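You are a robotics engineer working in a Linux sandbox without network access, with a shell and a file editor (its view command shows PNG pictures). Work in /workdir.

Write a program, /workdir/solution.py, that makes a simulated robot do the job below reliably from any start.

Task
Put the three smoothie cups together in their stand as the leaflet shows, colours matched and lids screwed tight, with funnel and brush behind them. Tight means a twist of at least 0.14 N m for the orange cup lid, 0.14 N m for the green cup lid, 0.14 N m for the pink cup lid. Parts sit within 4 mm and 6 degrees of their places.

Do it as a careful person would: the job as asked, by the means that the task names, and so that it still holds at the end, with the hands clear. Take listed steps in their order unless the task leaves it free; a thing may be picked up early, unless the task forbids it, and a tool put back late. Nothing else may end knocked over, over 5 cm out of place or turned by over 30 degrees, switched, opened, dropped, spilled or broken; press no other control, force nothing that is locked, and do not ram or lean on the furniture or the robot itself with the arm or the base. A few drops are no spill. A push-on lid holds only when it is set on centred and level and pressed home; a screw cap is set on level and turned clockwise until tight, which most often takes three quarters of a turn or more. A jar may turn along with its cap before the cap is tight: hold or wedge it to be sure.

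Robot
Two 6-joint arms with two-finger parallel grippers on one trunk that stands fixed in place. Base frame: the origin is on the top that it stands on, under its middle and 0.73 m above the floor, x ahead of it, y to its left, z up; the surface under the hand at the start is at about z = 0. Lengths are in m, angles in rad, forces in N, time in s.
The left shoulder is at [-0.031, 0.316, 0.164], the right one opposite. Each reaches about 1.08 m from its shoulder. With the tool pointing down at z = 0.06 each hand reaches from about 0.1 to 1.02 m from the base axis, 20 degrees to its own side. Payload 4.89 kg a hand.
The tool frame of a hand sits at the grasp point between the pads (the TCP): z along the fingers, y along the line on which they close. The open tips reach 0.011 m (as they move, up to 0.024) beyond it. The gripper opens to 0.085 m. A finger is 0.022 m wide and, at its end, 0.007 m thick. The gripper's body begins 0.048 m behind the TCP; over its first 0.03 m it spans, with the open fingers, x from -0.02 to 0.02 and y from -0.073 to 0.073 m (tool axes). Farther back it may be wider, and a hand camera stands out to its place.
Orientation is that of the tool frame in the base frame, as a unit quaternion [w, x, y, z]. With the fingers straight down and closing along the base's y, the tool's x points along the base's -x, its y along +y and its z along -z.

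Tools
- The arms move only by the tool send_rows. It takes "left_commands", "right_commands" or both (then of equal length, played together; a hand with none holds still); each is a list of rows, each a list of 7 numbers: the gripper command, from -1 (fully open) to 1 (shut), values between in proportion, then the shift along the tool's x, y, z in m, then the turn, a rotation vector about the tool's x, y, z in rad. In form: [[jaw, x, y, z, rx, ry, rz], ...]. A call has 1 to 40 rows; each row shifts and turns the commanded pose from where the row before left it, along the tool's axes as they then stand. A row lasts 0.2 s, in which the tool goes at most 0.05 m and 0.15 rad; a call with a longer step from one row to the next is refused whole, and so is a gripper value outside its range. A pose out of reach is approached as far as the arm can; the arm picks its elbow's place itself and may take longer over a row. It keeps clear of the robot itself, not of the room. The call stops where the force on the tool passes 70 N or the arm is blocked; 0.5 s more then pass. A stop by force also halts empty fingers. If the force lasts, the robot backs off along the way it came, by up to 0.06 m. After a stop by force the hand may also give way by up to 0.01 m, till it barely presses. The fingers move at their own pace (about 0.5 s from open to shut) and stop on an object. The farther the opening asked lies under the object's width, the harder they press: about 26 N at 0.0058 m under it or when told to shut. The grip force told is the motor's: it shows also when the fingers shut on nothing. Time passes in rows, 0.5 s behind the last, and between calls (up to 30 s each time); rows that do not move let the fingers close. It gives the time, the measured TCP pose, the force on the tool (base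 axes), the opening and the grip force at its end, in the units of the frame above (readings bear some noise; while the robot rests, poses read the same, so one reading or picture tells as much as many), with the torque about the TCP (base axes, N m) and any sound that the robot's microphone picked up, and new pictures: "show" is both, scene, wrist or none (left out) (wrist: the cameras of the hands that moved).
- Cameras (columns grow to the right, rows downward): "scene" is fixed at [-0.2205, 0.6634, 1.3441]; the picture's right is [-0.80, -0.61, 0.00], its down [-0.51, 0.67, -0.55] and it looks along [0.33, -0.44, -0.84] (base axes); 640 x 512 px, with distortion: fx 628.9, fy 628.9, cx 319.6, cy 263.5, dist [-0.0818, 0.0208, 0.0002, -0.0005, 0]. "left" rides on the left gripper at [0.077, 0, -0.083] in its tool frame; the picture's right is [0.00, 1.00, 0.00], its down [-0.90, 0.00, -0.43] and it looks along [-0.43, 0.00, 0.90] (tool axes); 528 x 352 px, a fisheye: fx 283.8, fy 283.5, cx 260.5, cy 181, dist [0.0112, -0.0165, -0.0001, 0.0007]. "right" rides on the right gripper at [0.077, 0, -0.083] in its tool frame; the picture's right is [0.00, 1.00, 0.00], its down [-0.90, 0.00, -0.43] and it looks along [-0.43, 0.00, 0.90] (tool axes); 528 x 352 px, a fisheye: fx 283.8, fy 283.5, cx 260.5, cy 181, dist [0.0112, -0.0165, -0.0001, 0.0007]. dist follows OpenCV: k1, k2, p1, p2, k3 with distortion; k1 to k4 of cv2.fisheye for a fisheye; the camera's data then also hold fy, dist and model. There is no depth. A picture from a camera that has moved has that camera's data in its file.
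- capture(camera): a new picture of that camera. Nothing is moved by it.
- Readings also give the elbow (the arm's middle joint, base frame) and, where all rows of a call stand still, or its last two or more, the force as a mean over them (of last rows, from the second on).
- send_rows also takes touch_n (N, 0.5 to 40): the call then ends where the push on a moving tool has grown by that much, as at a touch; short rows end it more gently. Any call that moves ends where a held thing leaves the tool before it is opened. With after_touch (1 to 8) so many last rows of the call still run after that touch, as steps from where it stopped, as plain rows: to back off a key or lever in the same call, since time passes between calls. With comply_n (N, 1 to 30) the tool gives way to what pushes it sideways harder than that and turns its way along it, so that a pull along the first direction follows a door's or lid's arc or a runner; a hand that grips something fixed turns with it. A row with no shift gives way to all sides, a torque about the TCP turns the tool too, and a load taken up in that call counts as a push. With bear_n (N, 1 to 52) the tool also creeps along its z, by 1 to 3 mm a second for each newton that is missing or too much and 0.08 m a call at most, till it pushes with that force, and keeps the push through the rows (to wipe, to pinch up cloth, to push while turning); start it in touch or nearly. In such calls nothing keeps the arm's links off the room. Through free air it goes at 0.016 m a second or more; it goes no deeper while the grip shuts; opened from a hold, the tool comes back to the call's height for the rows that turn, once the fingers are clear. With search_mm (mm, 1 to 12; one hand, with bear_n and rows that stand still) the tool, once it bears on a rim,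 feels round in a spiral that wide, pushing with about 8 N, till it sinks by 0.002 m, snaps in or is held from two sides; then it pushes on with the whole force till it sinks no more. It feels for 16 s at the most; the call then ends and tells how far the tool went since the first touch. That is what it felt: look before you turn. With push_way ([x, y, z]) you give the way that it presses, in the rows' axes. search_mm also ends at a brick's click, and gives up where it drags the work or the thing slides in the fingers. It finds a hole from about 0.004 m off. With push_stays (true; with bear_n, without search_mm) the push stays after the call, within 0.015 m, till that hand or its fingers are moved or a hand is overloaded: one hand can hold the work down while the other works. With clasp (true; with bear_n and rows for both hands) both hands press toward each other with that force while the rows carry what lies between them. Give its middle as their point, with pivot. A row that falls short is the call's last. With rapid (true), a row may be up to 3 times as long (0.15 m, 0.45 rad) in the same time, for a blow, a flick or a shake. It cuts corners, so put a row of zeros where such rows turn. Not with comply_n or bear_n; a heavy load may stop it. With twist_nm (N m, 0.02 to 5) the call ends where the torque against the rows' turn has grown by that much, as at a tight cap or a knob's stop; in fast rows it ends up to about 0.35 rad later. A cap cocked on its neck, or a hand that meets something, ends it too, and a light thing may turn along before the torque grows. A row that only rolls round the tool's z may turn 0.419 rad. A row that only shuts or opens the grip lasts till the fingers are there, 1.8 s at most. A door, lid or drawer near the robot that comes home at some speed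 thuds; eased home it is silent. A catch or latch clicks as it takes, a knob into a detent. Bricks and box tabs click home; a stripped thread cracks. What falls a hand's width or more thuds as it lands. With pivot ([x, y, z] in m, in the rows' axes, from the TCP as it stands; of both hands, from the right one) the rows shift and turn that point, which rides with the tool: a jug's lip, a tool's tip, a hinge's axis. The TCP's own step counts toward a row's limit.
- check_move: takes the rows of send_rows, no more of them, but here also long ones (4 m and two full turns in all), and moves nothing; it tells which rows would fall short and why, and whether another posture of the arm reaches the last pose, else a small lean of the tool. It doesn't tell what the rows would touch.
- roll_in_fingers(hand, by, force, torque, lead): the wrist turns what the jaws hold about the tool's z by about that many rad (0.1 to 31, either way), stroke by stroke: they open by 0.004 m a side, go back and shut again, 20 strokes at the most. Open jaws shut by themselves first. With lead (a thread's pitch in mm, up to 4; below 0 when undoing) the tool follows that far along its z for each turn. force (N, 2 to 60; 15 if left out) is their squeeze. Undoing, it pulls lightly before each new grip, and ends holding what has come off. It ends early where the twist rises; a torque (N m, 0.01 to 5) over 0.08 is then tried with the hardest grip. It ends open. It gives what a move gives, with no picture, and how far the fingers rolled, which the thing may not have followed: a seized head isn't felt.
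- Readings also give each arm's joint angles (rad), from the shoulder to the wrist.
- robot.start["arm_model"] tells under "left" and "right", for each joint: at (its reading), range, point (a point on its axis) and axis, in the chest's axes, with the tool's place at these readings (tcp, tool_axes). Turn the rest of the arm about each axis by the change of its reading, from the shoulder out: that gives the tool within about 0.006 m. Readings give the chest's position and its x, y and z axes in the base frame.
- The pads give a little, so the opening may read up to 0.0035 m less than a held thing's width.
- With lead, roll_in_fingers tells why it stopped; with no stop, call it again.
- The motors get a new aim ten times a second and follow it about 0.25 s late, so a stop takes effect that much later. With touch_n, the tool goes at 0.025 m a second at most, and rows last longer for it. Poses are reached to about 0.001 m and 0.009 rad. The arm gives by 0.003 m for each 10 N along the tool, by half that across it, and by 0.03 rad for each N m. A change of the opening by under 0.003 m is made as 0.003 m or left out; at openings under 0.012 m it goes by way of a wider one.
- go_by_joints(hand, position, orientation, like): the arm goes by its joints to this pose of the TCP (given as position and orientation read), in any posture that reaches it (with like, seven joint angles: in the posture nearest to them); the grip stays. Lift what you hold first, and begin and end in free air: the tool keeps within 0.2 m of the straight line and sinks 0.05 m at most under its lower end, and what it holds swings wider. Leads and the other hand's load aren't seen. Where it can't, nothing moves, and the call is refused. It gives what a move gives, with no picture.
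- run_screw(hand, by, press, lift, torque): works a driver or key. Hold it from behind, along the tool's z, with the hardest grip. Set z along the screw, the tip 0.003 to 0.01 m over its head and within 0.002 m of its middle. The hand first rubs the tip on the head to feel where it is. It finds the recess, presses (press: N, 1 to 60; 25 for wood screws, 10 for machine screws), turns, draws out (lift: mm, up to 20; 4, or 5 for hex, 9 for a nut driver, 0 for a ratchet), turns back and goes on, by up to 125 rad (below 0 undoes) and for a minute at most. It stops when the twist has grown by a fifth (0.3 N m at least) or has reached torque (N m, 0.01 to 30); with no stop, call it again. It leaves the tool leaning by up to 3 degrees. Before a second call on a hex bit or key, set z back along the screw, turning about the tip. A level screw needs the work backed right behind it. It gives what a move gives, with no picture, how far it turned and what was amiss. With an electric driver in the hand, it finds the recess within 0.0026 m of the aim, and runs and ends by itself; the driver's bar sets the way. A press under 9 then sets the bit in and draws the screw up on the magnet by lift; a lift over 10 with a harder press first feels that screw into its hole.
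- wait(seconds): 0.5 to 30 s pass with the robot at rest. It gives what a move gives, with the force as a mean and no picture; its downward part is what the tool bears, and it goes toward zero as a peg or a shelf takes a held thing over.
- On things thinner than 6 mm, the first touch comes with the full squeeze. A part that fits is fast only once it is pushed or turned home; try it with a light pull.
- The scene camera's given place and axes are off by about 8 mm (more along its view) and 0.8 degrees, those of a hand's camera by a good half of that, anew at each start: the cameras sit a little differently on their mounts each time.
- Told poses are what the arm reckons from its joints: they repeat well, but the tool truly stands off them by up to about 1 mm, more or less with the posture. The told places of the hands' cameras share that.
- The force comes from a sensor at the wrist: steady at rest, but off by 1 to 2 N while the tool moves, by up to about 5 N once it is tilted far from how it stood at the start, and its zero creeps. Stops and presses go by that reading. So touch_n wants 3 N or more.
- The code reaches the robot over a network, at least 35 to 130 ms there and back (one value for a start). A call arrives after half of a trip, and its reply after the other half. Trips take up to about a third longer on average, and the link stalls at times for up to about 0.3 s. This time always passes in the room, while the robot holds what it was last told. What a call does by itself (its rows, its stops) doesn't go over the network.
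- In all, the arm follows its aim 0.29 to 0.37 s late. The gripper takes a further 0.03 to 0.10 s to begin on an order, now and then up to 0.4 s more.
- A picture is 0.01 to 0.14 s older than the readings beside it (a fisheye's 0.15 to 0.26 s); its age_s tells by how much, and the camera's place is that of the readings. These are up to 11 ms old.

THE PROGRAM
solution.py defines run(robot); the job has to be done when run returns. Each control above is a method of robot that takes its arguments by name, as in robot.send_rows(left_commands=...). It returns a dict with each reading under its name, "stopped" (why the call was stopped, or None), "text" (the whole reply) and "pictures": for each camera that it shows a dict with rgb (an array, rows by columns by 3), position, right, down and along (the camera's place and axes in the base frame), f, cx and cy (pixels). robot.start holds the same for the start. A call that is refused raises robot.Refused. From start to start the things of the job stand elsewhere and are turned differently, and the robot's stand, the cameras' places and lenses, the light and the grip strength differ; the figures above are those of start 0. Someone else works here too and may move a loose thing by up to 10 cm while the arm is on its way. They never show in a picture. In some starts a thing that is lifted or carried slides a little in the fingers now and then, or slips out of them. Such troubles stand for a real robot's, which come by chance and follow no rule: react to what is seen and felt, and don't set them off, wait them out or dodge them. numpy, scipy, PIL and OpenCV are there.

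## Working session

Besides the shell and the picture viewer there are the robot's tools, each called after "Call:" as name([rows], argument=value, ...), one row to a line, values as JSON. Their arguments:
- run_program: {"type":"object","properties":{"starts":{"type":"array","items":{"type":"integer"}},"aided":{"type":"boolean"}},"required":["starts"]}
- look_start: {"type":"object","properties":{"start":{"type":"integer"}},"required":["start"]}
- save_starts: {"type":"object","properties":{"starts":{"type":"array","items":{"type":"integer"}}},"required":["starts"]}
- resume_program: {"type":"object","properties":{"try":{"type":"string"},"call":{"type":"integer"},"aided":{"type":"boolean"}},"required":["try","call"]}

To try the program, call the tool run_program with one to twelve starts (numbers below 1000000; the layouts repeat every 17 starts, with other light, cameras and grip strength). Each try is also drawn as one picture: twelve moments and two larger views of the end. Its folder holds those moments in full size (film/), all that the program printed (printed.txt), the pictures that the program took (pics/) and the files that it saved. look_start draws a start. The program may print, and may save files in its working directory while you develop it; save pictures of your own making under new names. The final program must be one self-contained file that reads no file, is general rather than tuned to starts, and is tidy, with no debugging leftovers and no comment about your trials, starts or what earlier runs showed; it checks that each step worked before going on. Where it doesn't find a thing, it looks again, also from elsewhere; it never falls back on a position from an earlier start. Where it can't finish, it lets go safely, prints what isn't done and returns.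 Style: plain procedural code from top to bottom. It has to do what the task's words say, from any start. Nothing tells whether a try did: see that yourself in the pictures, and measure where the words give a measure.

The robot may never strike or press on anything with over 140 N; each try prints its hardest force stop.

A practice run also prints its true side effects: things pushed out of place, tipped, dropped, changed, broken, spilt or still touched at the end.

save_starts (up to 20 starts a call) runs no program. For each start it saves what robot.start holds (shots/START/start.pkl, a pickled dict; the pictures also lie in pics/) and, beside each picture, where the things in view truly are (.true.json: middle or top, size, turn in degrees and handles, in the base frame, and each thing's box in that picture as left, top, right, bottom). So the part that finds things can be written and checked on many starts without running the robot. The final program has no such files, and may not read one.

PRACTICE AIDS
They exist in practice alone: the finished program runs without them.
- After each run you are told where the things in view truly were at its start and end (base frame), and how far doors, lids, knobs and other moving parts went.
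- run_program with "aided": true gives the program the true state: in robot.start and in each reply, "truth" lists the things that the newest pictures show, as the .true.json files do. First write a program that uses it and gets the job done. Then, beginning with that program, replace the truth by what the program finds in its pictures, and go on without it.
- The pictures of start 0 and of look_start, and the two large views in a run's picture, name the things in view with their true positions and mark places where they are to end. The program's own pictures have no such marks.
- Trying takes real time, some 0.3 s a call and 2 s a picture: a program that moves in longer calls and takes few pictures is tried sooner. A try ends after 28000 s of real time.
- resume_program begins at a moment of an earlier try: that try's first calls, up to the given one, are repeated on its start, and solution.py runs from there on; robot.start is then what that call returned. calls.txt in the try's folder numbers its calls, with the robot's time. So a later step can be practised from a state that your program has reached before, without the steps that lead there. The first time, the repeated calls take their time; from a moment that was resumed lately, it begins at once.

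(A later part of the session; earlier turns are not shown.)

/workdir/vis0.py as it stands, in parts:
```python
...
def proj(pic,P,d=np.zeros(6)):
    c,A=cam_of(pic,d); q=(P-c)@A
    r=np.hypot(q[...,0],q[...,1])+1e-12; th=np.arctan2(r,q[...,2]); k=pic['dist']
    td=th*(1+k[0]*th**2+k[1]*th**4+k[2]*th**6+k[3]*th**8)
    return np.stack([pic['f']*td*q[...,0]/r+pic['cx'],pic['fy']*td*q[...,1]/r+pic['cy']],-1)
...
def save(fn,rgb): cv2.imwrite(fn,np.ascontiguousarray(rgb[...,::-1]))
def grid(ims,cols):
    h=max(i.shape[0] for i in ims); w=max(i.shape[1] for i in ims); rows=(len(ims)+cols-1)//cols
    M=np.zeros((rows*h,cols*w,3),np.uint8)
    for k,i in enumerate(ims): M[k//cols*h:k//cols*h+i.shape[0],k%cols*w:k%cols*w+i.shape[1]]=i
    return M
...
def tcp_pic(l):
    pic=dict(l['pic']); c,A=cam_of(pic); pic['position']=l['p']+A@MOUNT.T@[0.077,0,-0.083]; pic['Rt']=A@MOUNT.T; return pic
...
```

```bash
cd /workdir; ls -la; ls runs runs/010_start0 tmp; cat lib0.py kin0.py
```

```text
total 72
drwxr-xr-x  7 agent agent 4096 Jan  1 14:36 .
drwxr-xr-x 22 root  root  4096 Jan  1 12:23 ..
-rw-r--r--  1 agent agent 1274 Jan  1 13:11 e1.py
-rw-r--r--  1 agent agent 2485 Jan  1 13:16 e2.py
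-rw-r--r--  1 agent agent 2856 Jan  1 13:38 e3.py
-rw-r--r--  1 agent agent 1158 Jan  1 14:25 e4.py
-rw-r--r--  1 agent agent 2557 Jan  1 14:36 e5.py
-rw-r--r--  1 agent agent  760 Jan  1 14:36 kin0.py
-rw-r--r--  1 agent agent 1499 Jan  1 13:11 lib0.py
drwxr-xr-x  2 agent agent 4096 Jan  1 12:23 pics
drwxr-xr-x 12 agent agent 4096 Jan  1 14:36 runs
drwxr-xr-x 19 agent agent 4096 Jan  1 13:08 shots
-rw-r--r--  1 agent agent 4816 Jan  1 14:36 solution.py
drwxr-xr-x  3 agent agent 4096 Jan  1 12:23 start0
drwxr-xr-x  2 agent agent 4096 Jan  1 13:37 tmp
-rw-r--r--  1 agent agent 4975 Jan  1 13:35 vis0.py
runs:
002_start0
003_start0
003_start8
004_start0
005_start0
006_start0
007_start0
008_start0
009_start0
010_start0

runs/010_start0:
calls.txt
chk.pkl
film
film.png
log.pkl
pics
printed.txt
solution.py

tmp:
a.png
b.png
cal.pkl
geo1.pkl
geo1.py
geo2.py
geo3.py
mont.py
side.py
import numpy as np, cv2, pickle, time
from scipy.spatial.transform import Rotation as Rot

def rotm(q): return Rot.from_quat([q[1],q[2],q[3],q[0]]).as_matrix()
def down(yaw=0.0, pitch=0.0, roll=0.0):
    return Rot.from_euler('z',yaw).as_matrix()@Rot.from_euler('y',-pitch).as_matrix()@Rot.from_euler('x',roll).as_matrix()@np.diag([-1.,1,-1])
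S={}
def init(robot):
    S['robot']=robot; S['r']=robot.start; S['jaw']={'left':-1,'right':-1}
def pose(h):
    r=S['r']; return np.array(r[h+'_position']), rotm(r[h+'_orientation'])
def rows_to(p0,R0,p1,R1,jaw,step=0.04,turn=0.14):
    rv=Rot.from_matrix(R0.T@R1).as_rotvec()
    n=int(max(1,np.ceil(np.linalg.norm(p1-p0)/step),np.ceil(np.linalg.norm(rv)/turn)))
    rows=[];R=R0
    for i in range(n):
        rows.append([jaw,*(R.T@(p1-p0)/n),*(rv/n)]); R=R@Rot.from_rotvec(rv/n).as_matrix()
    return [[float(v) for v in r] for r in rows]
def send(h,rows,**k):
    for i in range(0,len(rows),40):
        S['r']=S['robot'].send_rows(**{h+'_commands':rows[i:i+40]},**k)
    return S['r']
def move(h,p,R=None,step=0.04,**k):
    p0,R0=pose(h)
    if R is None: R=R0
    r=send(h,rows_to(p0,R0,np.array(p,float),R,S['jaw'][h],step),**k)
    p1,R1=pose(h)
    print('move',h,np.round(p,4),'err mm',np.round((p1-p)*1000,1),'rot',round(float(np.linalg.norm(Rot.from_matrix(R.T@R1).as_rotvec())),4),'F',r[h+'_force'],'stop',r['stopped'],'t',r['clock'])
    return r
def shot(h):
    S['robot'].wait(seconds=0.5)
    r=S['robot'].capture(camera=h); return r
BASE={'left':np.array([0.06,0.42,0.164]),'right':np.array([0.06,-0.42,0.164])}
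SIDE={'left':-1,'right':1}
def ik(h,p,R):
    s=SIDE[h]; b=BASE[h]; z=R[:,2]; W=p-0.242*z; d=W-b; r=np.hypot(d[0],d[1])
    if r<0.136: return None
    phi=np.arctan2(d[1],d[0])-s*np.arcsin(0.134/r)
    f=np.array([np.cos(phi),np.sin(phi),0]); n=s*np.array([-f[1],f[0],0])
    a=s*np.cross(z,n); a/=np.linalg.norm(a)
    w1=W-0.1*a; u=(w1-b)@f; v=w1[2]-b[2]; D=np.hypot(u,v)
    c=(D*D-0.425**2-0.392**2)/(2*0.425*0.392)
    if abs(c)>1: return None
    q4=np.arccos(c); q2=np.arctan2(u,v)-np.arctan2(0.392*np.sin(q4),0.425+0.392*c)
    beta=np.arctan2(-a[2],a@f)
    q=np.array([s*phi,q2,0,q4,q2+q4-beta,np.arccos(z@n),s*np.arctan2(np.cross(-a,R[:,0])@z,-a@R[:,0])])
    return q
```

```bash
cd /workdir; cat vis0.py; cat e5.py
```

```text
import numpy as np, cv2, pickle
from scipy.spatial.transform import Rotation as Rot
from scipy.optimize import least_squares
from scipy.ndimage import map_coordinates
def cam_of(pic,d=np.zeros(6)):
    A=np.column_stack([pic['right'],pic['down'],pic['along']]); u,_,vt=np.linalg.svd(A); A=u@vt
    return np.array(pic['position'])+A@d[:3], A@Rot.from_rotvec(d[3:6]).as_matrix()
def proj(pic,P,d=np.zeros(6)):
    c,A=cam_of(pic,d); q=(P-c)@A
    r=np.hypot(q[...,0],q[...,1])+1e-12; th=np.arctan2(r,q[...,2]); k=pic['dist']
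    td=th*(1+k[0]*th**2+k[1]*th**4+k[2]*th**6+k[3]*th**8)
    return np.stack([pic['f']*td*q[...,0]/r+pic['cx'],pic['fy']*td*q[...,1]/r+pic['cy']],-1)
def ray(pic,uv,d=np.zeros(6)):
    c,A=cam_of(pic,d); uv=np.asarray(uv,float)
    x=(uv[...,0]-pic['cx'])/pic['f']; y=(uv[...,1]-pic['cy'])/pic['fy']; td=np.hypot(x,y)+1e-12; th=td.copy(); k=pic['dist']
    for _ in range(8): th=td/(1+k[0]*th**2+k[1]*th**4+k[2]*th**6+k[3]*th**8)
    return c,np.stack([np.sin(th)*x/td,np.sin(th)*y/td,np.cos(th)],-1)@A.T
def onplane(pic,uv,z,d=np.zeros(6)):
    c,v=ray(pic,uv,d); return c+v*((z-c[2])/v[...,2])[...,None]
def circ(x,y,z,r,n=72):
    a=np.linspace(0,2*np.pi,n,endpoint=False); return np.stack([x+r*np.cos(a),y+r*np.sin(a),z+0*a],-1)
def rect(pic,x,y,z,half,res,d=np.zeros(6)):
    g=np.arange(-half,half,res); X,Y=np.meshgrid(x-g,y-g,indexing='ij')
    uv=proj(pic,np.stack([X,Y,z+0*X],-1),d).astype(np.float32)
    return cv2.remap(pic['rgb'],uv[...,0],uv[...,1],cv2.INTER_CUBIC)
def save(fn,rgb): cv2.imwrite(fn,np.ascontiguousarray(rgb[...,::-1]))
def grid(ims,cols):
    h=max(i.shape[0] for i in ims); w=max(i.shape[1] for i in ims); rows=(len(ims)+cols-1)//cols
    M=np.zeros((rows*h,cols*w,3),np.uint8)
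    for k,i in enumerate(ims): M[k//cols*h:k//cols*h+i.shape[0],k%cols*w:k%cols*w+i.shape[1]]=i
    return M
def feat(pic):
    if 'F' not in pic:
        f=cv2.GaussianBlur(pic['rgb'].astype(np.float32),(0,0),0.6)
        pic['F']=f
    return pic['F']
def edges(pic,P,Pn,T,d,span,pol=0):
    """P points, Pn outward displaced, T tangent displaced"""
    uv=proj(pic,P,d); t=proj(pic,T,d)-uv; t/=np.linalg.norm(t,axis=1)[:,None]+1e-12
    n=np.stack([t[:,1],-t[:,0]],1); n*=np.sign(np.sum(n*(proj(pic,Pn,d)-uv),1))[:,None]
    s=np.arange(-span-1,span+1.01,0.25)
    q=uv[:,None]+s[None,:,None]*n[:,None]
    F=feat(pic); prof=0
    for o in (-1,0,1):
        qq=(q+o*t[:,None]).astype(np.float32)
        prof=prof+cv2.remap(F,qq[...,0],qq[...,1],cv2.INTER_CUBIC)/3
    g=prof[:,4:]-prof[:,:-4]; s=s[2:-2]
    if pol==0: g=np.linalg.norm(g,axis=2)/1.73
    else: g=pol*g.mean(2)
    k=np.argmax(g[:,1:-1],1)+1; i=np.arange(len(k))
    a,b,c=g[i,k-1],g[i,k],g[i,k+1]
    ok=(b>a)&(b>=c)&(b>3)&(uv[:,0]>span+2)&(uv[:,0]<526-span)&(uv[:,1]>span+2)&(uv[:,1]<350-span)
    off=s[k]+0.25*0.5*(a-c)/np.minimum(a-2*b+c,-1e-6)
    return uv+off[:,None]*n,n,ok,b
def draw(pic,circles,d,scale=3):
    im=cv2.resize(pic['rgb'],None,fx=scale,fy=scale,interpolation=cv2.INTER_CUBIC)
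    for c in circles:
        for u,v in proj(pic,circ(*c,n=48),d):
            cv2.circle(im,(int(round(((u+.5)*scale-.5)*16)),int(round(((v+.5)*scale-.5)*16))),12,(255,255,0),-1,cv2.LINE_AA,4)
    return im
def bundle(views,model,x0,spans,ncam,prior=None,verbose=True):
    """views: (pic,camindex); model(x)-> list of (x,y,z,r,pol,n); params = x + 6*ncam"""
    p=np.array(x0,float)
    nx=len(p)-6*ncam
    for span in spans:
        obs=[]
        cs=model(p[:nx])
        for pic,ci in views:
            d=p[nx+6*ci:nx+6*ci+6]; o=[]
            for (x,y,z,r,pol,n) in cs:
                P=circ(x,y,z,r,n); T=P+np.cross([0,0,1],P-[x,y,z])*0.01
                o.append(edges(pic,P,circ(x,y,z,r*1.01,n),T,d,span,pol))
            obs.append([np.concatenate(a) for a in zip(*o)])
        def res(p):
            P=np.concatenate([circ(*c[:4],c[5]) for c in model(p[:nx])]); out=[]
            for (pic,ci),(uv,n,ok,b) in zip(views,obs):
                out.append(np.sum((proj(pic,P[ok],p[nx+6*ci:nx+6*ci+6])-uv[ok])*n[ok],1))
            if prior: out.append(prior(p))
            return np.concatenate(out)
        r=least_squares(res,p,loss='cauchy',f_scale=max(0.3,span*0.2),x_scale=0.001,max_nfev=15); p=r.x
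        if verbose: print(span,len(r.fun),np.median(abs(r.fun)).round(3))
    return p
MOUNT=np.array([[0,-0.9028,-0.43],[1,0,0],[0,-0.43,0.9028]]); u_,_,v_=np.linalg.svd(MOUNT); MOUNT=u_@v_
def tcp_pic(l):
    pic=dict(l['pic']); c,A=cam_of(pic); pic['position']=l['p']+A@MOUNT.T@[0.077,0,-0.083]; pic['Rt']=A@MOUNT.T; return pic
def stand_model(p):
    x,y,a=p[:3]
    ex=np.array([np.cos(a),np.sin(a)]); ey=np.array([-np.sin(a),np.cos(a)])
    w=lambda u,v:tuple(np.array([x,y])+u*ey+v*ex)
    cs=[]
    for u in (-.09,0,.09):
        cs+=[(*w(u,-.017),.041,.038,-1,60),(*w(u,-.017),.041,.0302,1,48),(*w(u,-.065),.0154,.0072,0,24)]
    return cs+[(*w(.045,.053),.042,.0131,-1,24),(*w(-.045,.053),.051,.014,-1,24),(*w(-.045,.053),.051,.0064,1,16)]
LOG=[]
def snap(h,tag):
    r=S['robot'].wait(seconds=0.5); S['r']=r
    c=S['robot'].capture(camera=h)
    LOG.append(dict(hand=h,tag=tag,pic=c['pictures'][h],p=np.array(r[h+'_position']),R=rotm(r[h+'_orientation']),other={k:v for k,v in r.items() if k.startswith(('left','right'))}))
def run(robot):
    init(robot)
    move('right',[0.40,-0.16,0.30],down(0))
    move('left',[0.40,0.15,0.30],down(0))
    move('left',[0.40,0.10,0.36],down(-1.57,0.0))
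    move('left',[0.40,0.08,0.40],down(-1.57,1.13)); snap('left','side')
    move('right',[0.40,-0.16,0.30],down(1.57)); snap('left','front')
    move('right',[0.40,-0.16,0.30],down(0.0)); move('right',[0.40,-0.16,0.30],down(-1.57)); snap('left','cam')
    S['jaw']['right']=0.75; send('right',[[0.75,0,0,0,0,0,0]]); snap('left','cam closed')
    S['jaw']['right']=-1
    move('right',[0.40,-0.3,0.30],down(0.0))
    move('left',[0.40,0.2,0.33],down(-1.57,0.0)); move('left',[0.40,0.3,0.33],down(0,0.0))
    move('left',[0.45,0.3,0.36],down(0,1.1)); snap('left','wall')
    move('left',[0.40,0.5,0.30],down(0,0.0))
    move('right',[0.38,-0.05,0.25],down(1.0)); move('right',[0.3,0.03,0.2],down(2.1,0.9)); snap('right','left shoulder')
    move('right',[0.36,-0.05,0.25],down(1.0)); move('right',[0.33,-0.05,0.25],down(2.8,0.7)); snap('right','mast')
    move('right',[0.36,-0.05,0.25],down(1.0)); move('right',[0.40,-0.35,0.30],down(0.0))
    rng=np.random.default_rng(0); res=[]
    for h in ('right','left'):
        p0,R0=pose(h)
        for i in range(130):
            r=rng.uniform(0.1,0.24); th=rng.uniform(-0.3,1.0) if h=='right' else rng.uniform(-1.5,1.4)
            z=rng.choice([0.04,0.1,0.17,0.3]); pitch=rng.choice([0,0,0.2,0.35,0.5])
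            p=BASE[h]*[1,1,0]+[r*np.cos(th),r*np.sin(th),z]
            yaw=rng.uniform(-2.9,2.9) if pitch==0 else (th+np.pi+rng.uniform(-1.2,1.2)+np.pi)%(2*np.pi)-np.pi
            R=down(yaw,pitch); q=ik(h,p,R)
            if q is None or abs(q[6])>2.9: continue
            phi=SIDE[h]*q[0]; yaw=phi+(yaw-phi+np.pi)%(2*np.pi)-np.pi
            o=BASE[h]*[1,1,0]+[0.36*np.cos(th),0.36*np.sin(th),z]
            way=[(p0,R0),((p0+o)/2,down(yaw/2,pitch/2)),(o,R),(p,R)]
            rows=[[-1,*map(float,A.T@(b-a)),*map(float,Rot.from_matrix(A.T@B).as_rotvec())] for (a,A),(b,B) in zip(way,way[1:])]
            c=robot.check_move(**{h+'_commands':rows})
            res.append((h,p,yaw,pitch,o,c['text'],{k:v for k,v in c.items() if k not in ('pictures','truth','text')}))
    pickle.dump(LOG,open('log.pkl','wb')); pickle.dump(res,open('chk.pkl','wb'))
```

```bash
cd /workdir; cat runs/010_start0/printed.txt | head -40; python3 -c "
import pickle,numpy as np
from vis0 import *
L=pickle.load(open('runs/010_start0/log.pkl','rb'))
print([l['tag'] for l in L])
save('tmp/a.png',grid([cv2.resize(l['pic']['rgb'],None,fx=1.5,fy=1.5,interpolation=cv2.INTER_CUBIC) for l in L[:4]],2))
save('tmp/b.png',grid([cv2.resize(l['pic']['rgb'],None,fx=1.5,fy=1.5,interpolation=cv2.INTER_CUBIC) for l in L[4:]],2))
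C=pickle.load(open('runs/010_start0/chk.pkl','rb'))
print(len(C))
from collections import Counter
import re
print(Counter(re.sub(r'[-0-9.]+','#',c[5]) for c in C).most_common(20))
"
```

```text
move right [ 0.4  -0.16  0.3 ] err mm [ 0.9 -7.4 -1.5] rot 0.0581 F [2.1, -33.6, -2.8] stop None t 1.9
move left [0.4  0.15 0.3 ] err mm [ 1.3 -6.9  3.8] rot 0.0302 F [0.5, -0.6, -0.6] stop None t 3.7
move left [0.4  0.1  0.36] err mm [-0.8 -0.6  0.3] rot 0.0045 F [0.5, 0.4, -0.5] stop None t 6.8
move left [0.4  0.08 0.4 ] err mm [0.4 0.1 0.3] rot 0.0031 F [-0.1, 1.6, 1.0] stop None t 9.3
move right [ 0.4  -0.16  0.3 ] err mm [ 0.4 -0.4 -0.1] rot 0.0029 F [0.0, -0.2, 0.1] stop None t 13.6
move right [ 0.4  -0.16  0.3 ] err mm [ 0.3 -0.5 -0.4] rot 0.0028 F [0.2, 0.0, 0.3] stop None t 17.9
move right [ 0.4  -0.16  0.3 ] err mm [ 0.3 -0.6 -0.7] rot 0.0041 F [0.5, 0.2, 0.5] stop None t 21.0
move right [ 0.4 -0.3  0.3] err mm [-0.1  0.1  0.3] rot 0.0063 F [0.2, 0.1, -0.2] stop None t 27.9
move left [0.4  0.2  0.33] err mm [ 0.3  0.  -0.4] rot 0.0083 F [0.1, -0.2, -0.9] stop None t 30.5
move left [0.4  0.3  0.33] err mm [ 0.2 -0.2  0.5] rot 0.0102 F [-1.3, -0.6, -1.2] stop None t 33.6
move left [0.45 0.3  0.36] err mm [-0.2  0.4 -0.6] rot 0.0045 F [-2.6, 2.0, -0.2] stop None t 35.9
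move left [0.4 0.5 0.3] err mm [-0.7  0.1  0.4] rot 0.0049 F [-0.2, -0.4, -0.7] stop None t 39.4
move right [ 0.38 -0.05  0.25] err mm [-0.8  0.  -1.3] rot 0.0047 F [0.0, -0.3, 0.1] stop None t 41.7
move right [0.3  0.03 0.2 ] err mm [ 0.7 -0.4  1. ] rot 0.0059 F [-0.6, -0.1, -0.9] stop None t 44.5
move right [ 0.36 -0.05  0.25] err mm [ 0.4  0.4 -0.2] rot 0.0025 F [0.0, 0.0, -0.3] stop None t 48.3
move right [ 0.33 -0.05  0.25] err mm [ 0.1 -0.2  0. ] rot 0.0024 F [-0.4, -0.4, -1.3] stop None t 51.9
move right [ 0.36 -0.05  0.25] err mm [0.4 0.2 0.1] rot 0.0059 F [0.0, -0.5, 0.5] stop None t 56.5
move right [ 0.4  -0.35  0.3 ] err mm [-0.4 -0.3 -0.2] rot 0.0066 F [-0.2, 0.0, 0.3] stop None t 58.9
['side', 'front', 'cam', 'cam closed', 'wall', 'left shoulder', 'mast']
205
[('every row is in reach', 122), ("left hand would fall short: row # (row #: the arm would meet the robot's body; short by # m and # rad; no clear posture reaches the last pose from here; it does with the tool turned by [#, #, #] rad about the base axes)", 29), ("right hand would fall short: row # (row #: the arm would meet the robot's body; short by # m and # rad; no clear posture reaches the last pose from here; it does with the tool turned by [#, #, #] rad about the base axes)", 27), ("right hand would fall short: row # (row #: the arm would meet the robot's body; short by # m and # rad; no clear posture reaches the last pose from here)", 6), ('right hand would fall short: row #, # (row #: joint # at its end (# is at the shoulder); short by # m and # rad; no clear posture reaches the last pose from here; it does with the tool turned by [#, #, #] rad about the base axes)', 4), ('left hand would fall short: row #, # (row #: joint # at its end (# is at the shoulder); short by # m and # rad; another posture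 of the arm reaches the last pose)', 4), ('right hand would fall short: row #, # (row #: joint # at its end (# is at the shoulder); short by # m and # rad; no clear posture reaches the last pose from here)', 3), ('left hand would fall short: row #, # (row #: joint # at its end (# is at the shoulder); short by # m and # rad; no clear posture reaches the last pose from here)', 3), ('right hand would fall short: row #, # (row #: joint # at its end (# is at the shoulder); short by # m and # rad; another posture of the arm reaches the last pose)', 2), ("left hand would fall short: row # (row #: the arm would meet the robot's body; short by # m and # rad; no clear posture reaches the last pose from here)", 2), ('left hand would fall short: row #, # (row #: joint # at its end (# is at the shoulder); short by # m and # rad; no clear posture reaches the last pose from here; it does with the tool turned by [#, #, #] rad about the base axes)', 2), ('right hand would fall short: row # (row #: joint # at its end (# is at the shoulder); short by # m and # rad; another posture of the arm reaches the last pose)', 1)]
```

View /workdir/tmp/a.png

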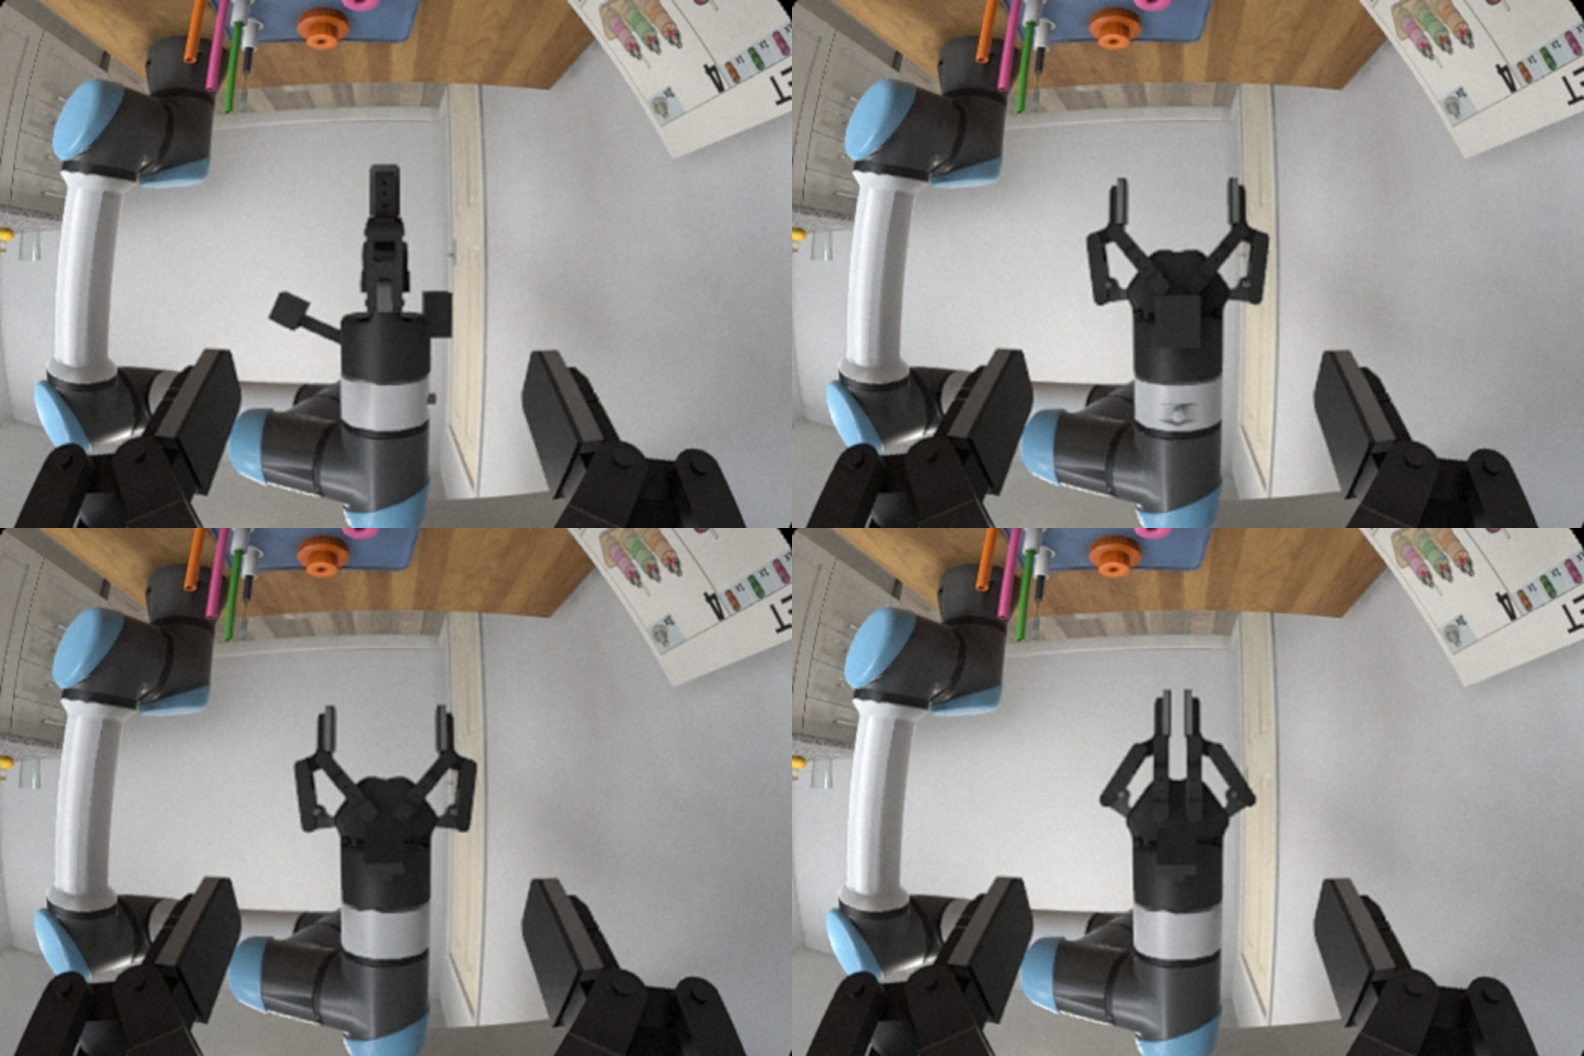

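View /workdir/tmp/b.png

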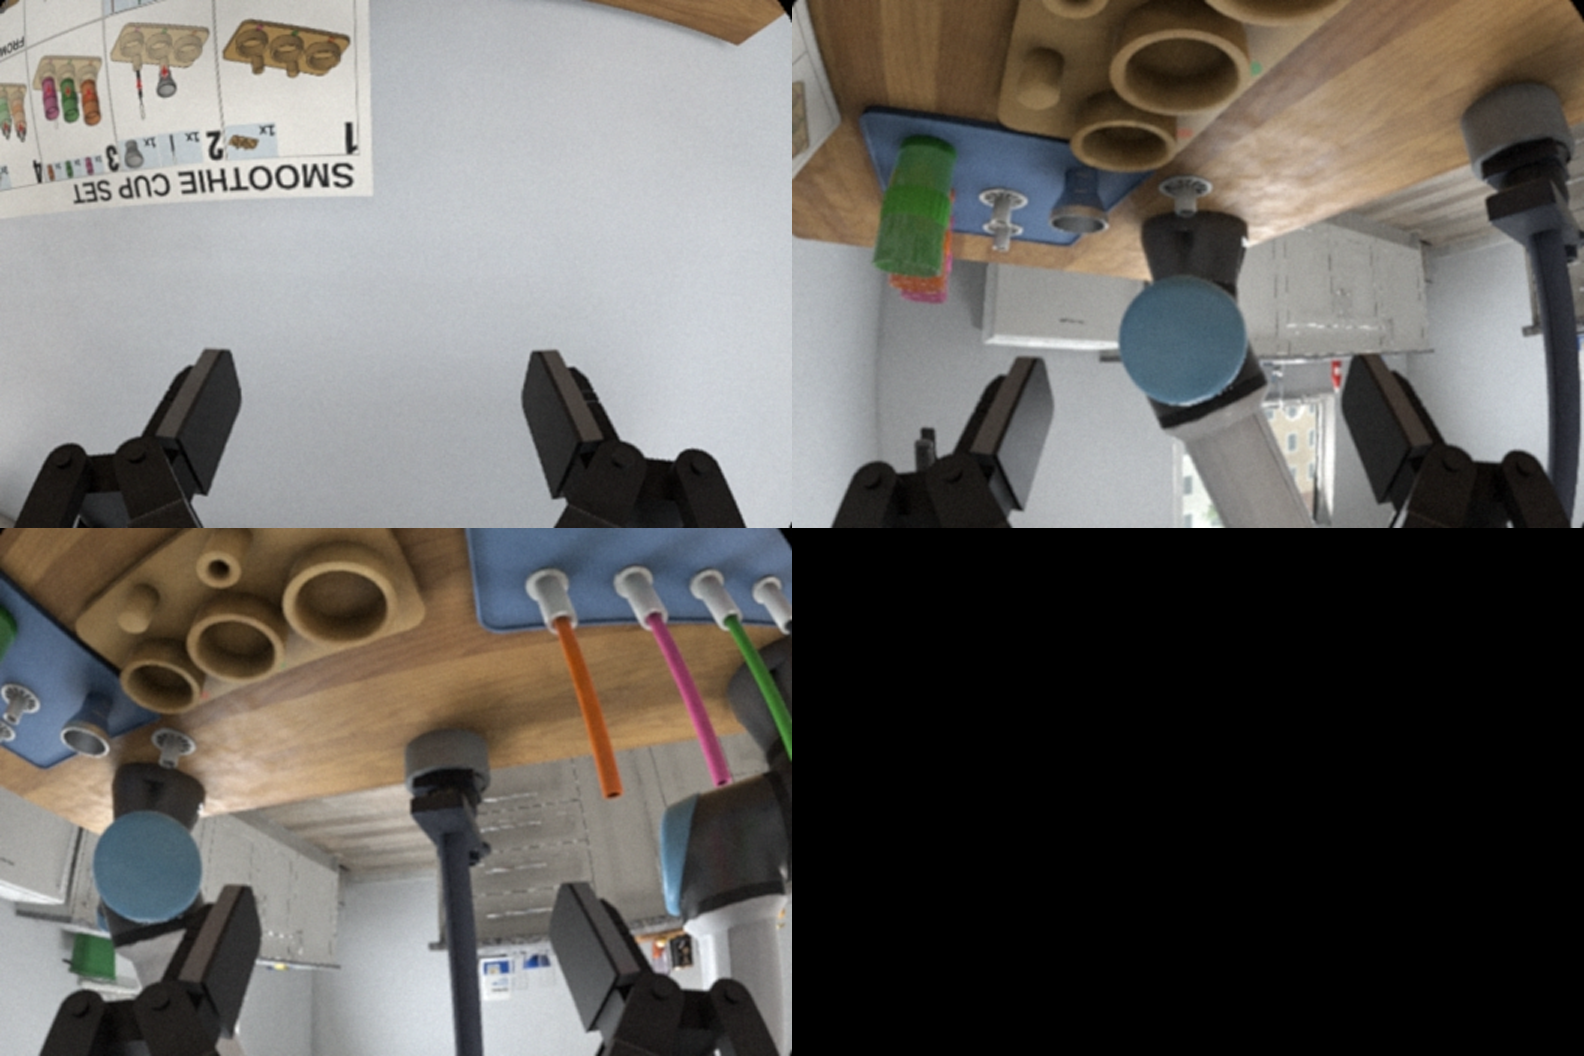

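```bash
cd /workdir; cat > tmp/g1.py <<'E'
import sys; sys.path.insert(0,'/workdir')
import pickle,numpy as np
from vis0 import *
from lib0 import *
L=pickle.load(open('runs/010_start0/log.pkl','rb'))
cal=pickle.load(open('tmp/cal.pkl','rb')); print(cal)
ims=[]
for l in L[:4]:
    pic=tcp_pic(l); o=l['other']; p=np.array(o['right_position']); 
    g=np.arange(-0.15,0.15,0.0005); gz=np.arange(0.32,-0.06,-0.0005)
    Z,X=np.meshgrid(gz,g,indexing='ij')
    P=np.stack([p[0]+X,p[1]+0*X,p[2]+Z],-1)
    uv=proj(pic,P).astype(np.float32)
    im=cv2.remap(pic['rgb'],uv[...,0],uv[...,1],cv2.INTER_CUBIC)
    im=(255*(im/255.)**0.6).astype(np.uint8)
    for x in np.arange(-0.14,0.141,0.02): cv2.line(im,(int((x+.15)/.0005),0),(int((x+.15)/.0005),759),(255,0,0) if abs(x)<1e-6 else (0,200,255),1)
    for z in np.arange(-0.04,0.32,0.02): cv2.line(im,(0,int((.32-z)/.0005)),(599,int((.32-z)/.0005)),(255,0,0) if abs(z)<1e-6 else (0,200,255),1)
    ims.append(im)
save('tmp/a.png',grid([ims[0],ims[1],ims[3]],3))
E
python3 tmp/g1.py
```

```text
{(0, 'left'): array([ 0.28405516,  0.09938101,  0.05901896,  0.0031078 , -0.00128668,
       -0.0006029 , -0.00614851,  0.00124131, -0.00255667]), (0, 'right'): array([ 0.28409514,  0.0991862 ,  0.05308205, -0.00453944, -0.00217034,
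        0.00251753, -0.0065695 ,  0.00296619,  0.007541  ]), (8, 'left'): array([ 3.15134849e-01,  8.79319068e-02, -1.84402436e-01,  2.67212921e-04,
       -3.50917023e-03,  1.07331926e-02, -9.43665622e-04,  7.45551625e-03,
       -8.24101991e-03]), (8, 'right'): array([ 0.31558092,  0.0876119 , -0.1770318 , -0.00595427,  0.00245396,
        0.00324604, -0.00993004,  0.01286322, -0.00360071])}
```

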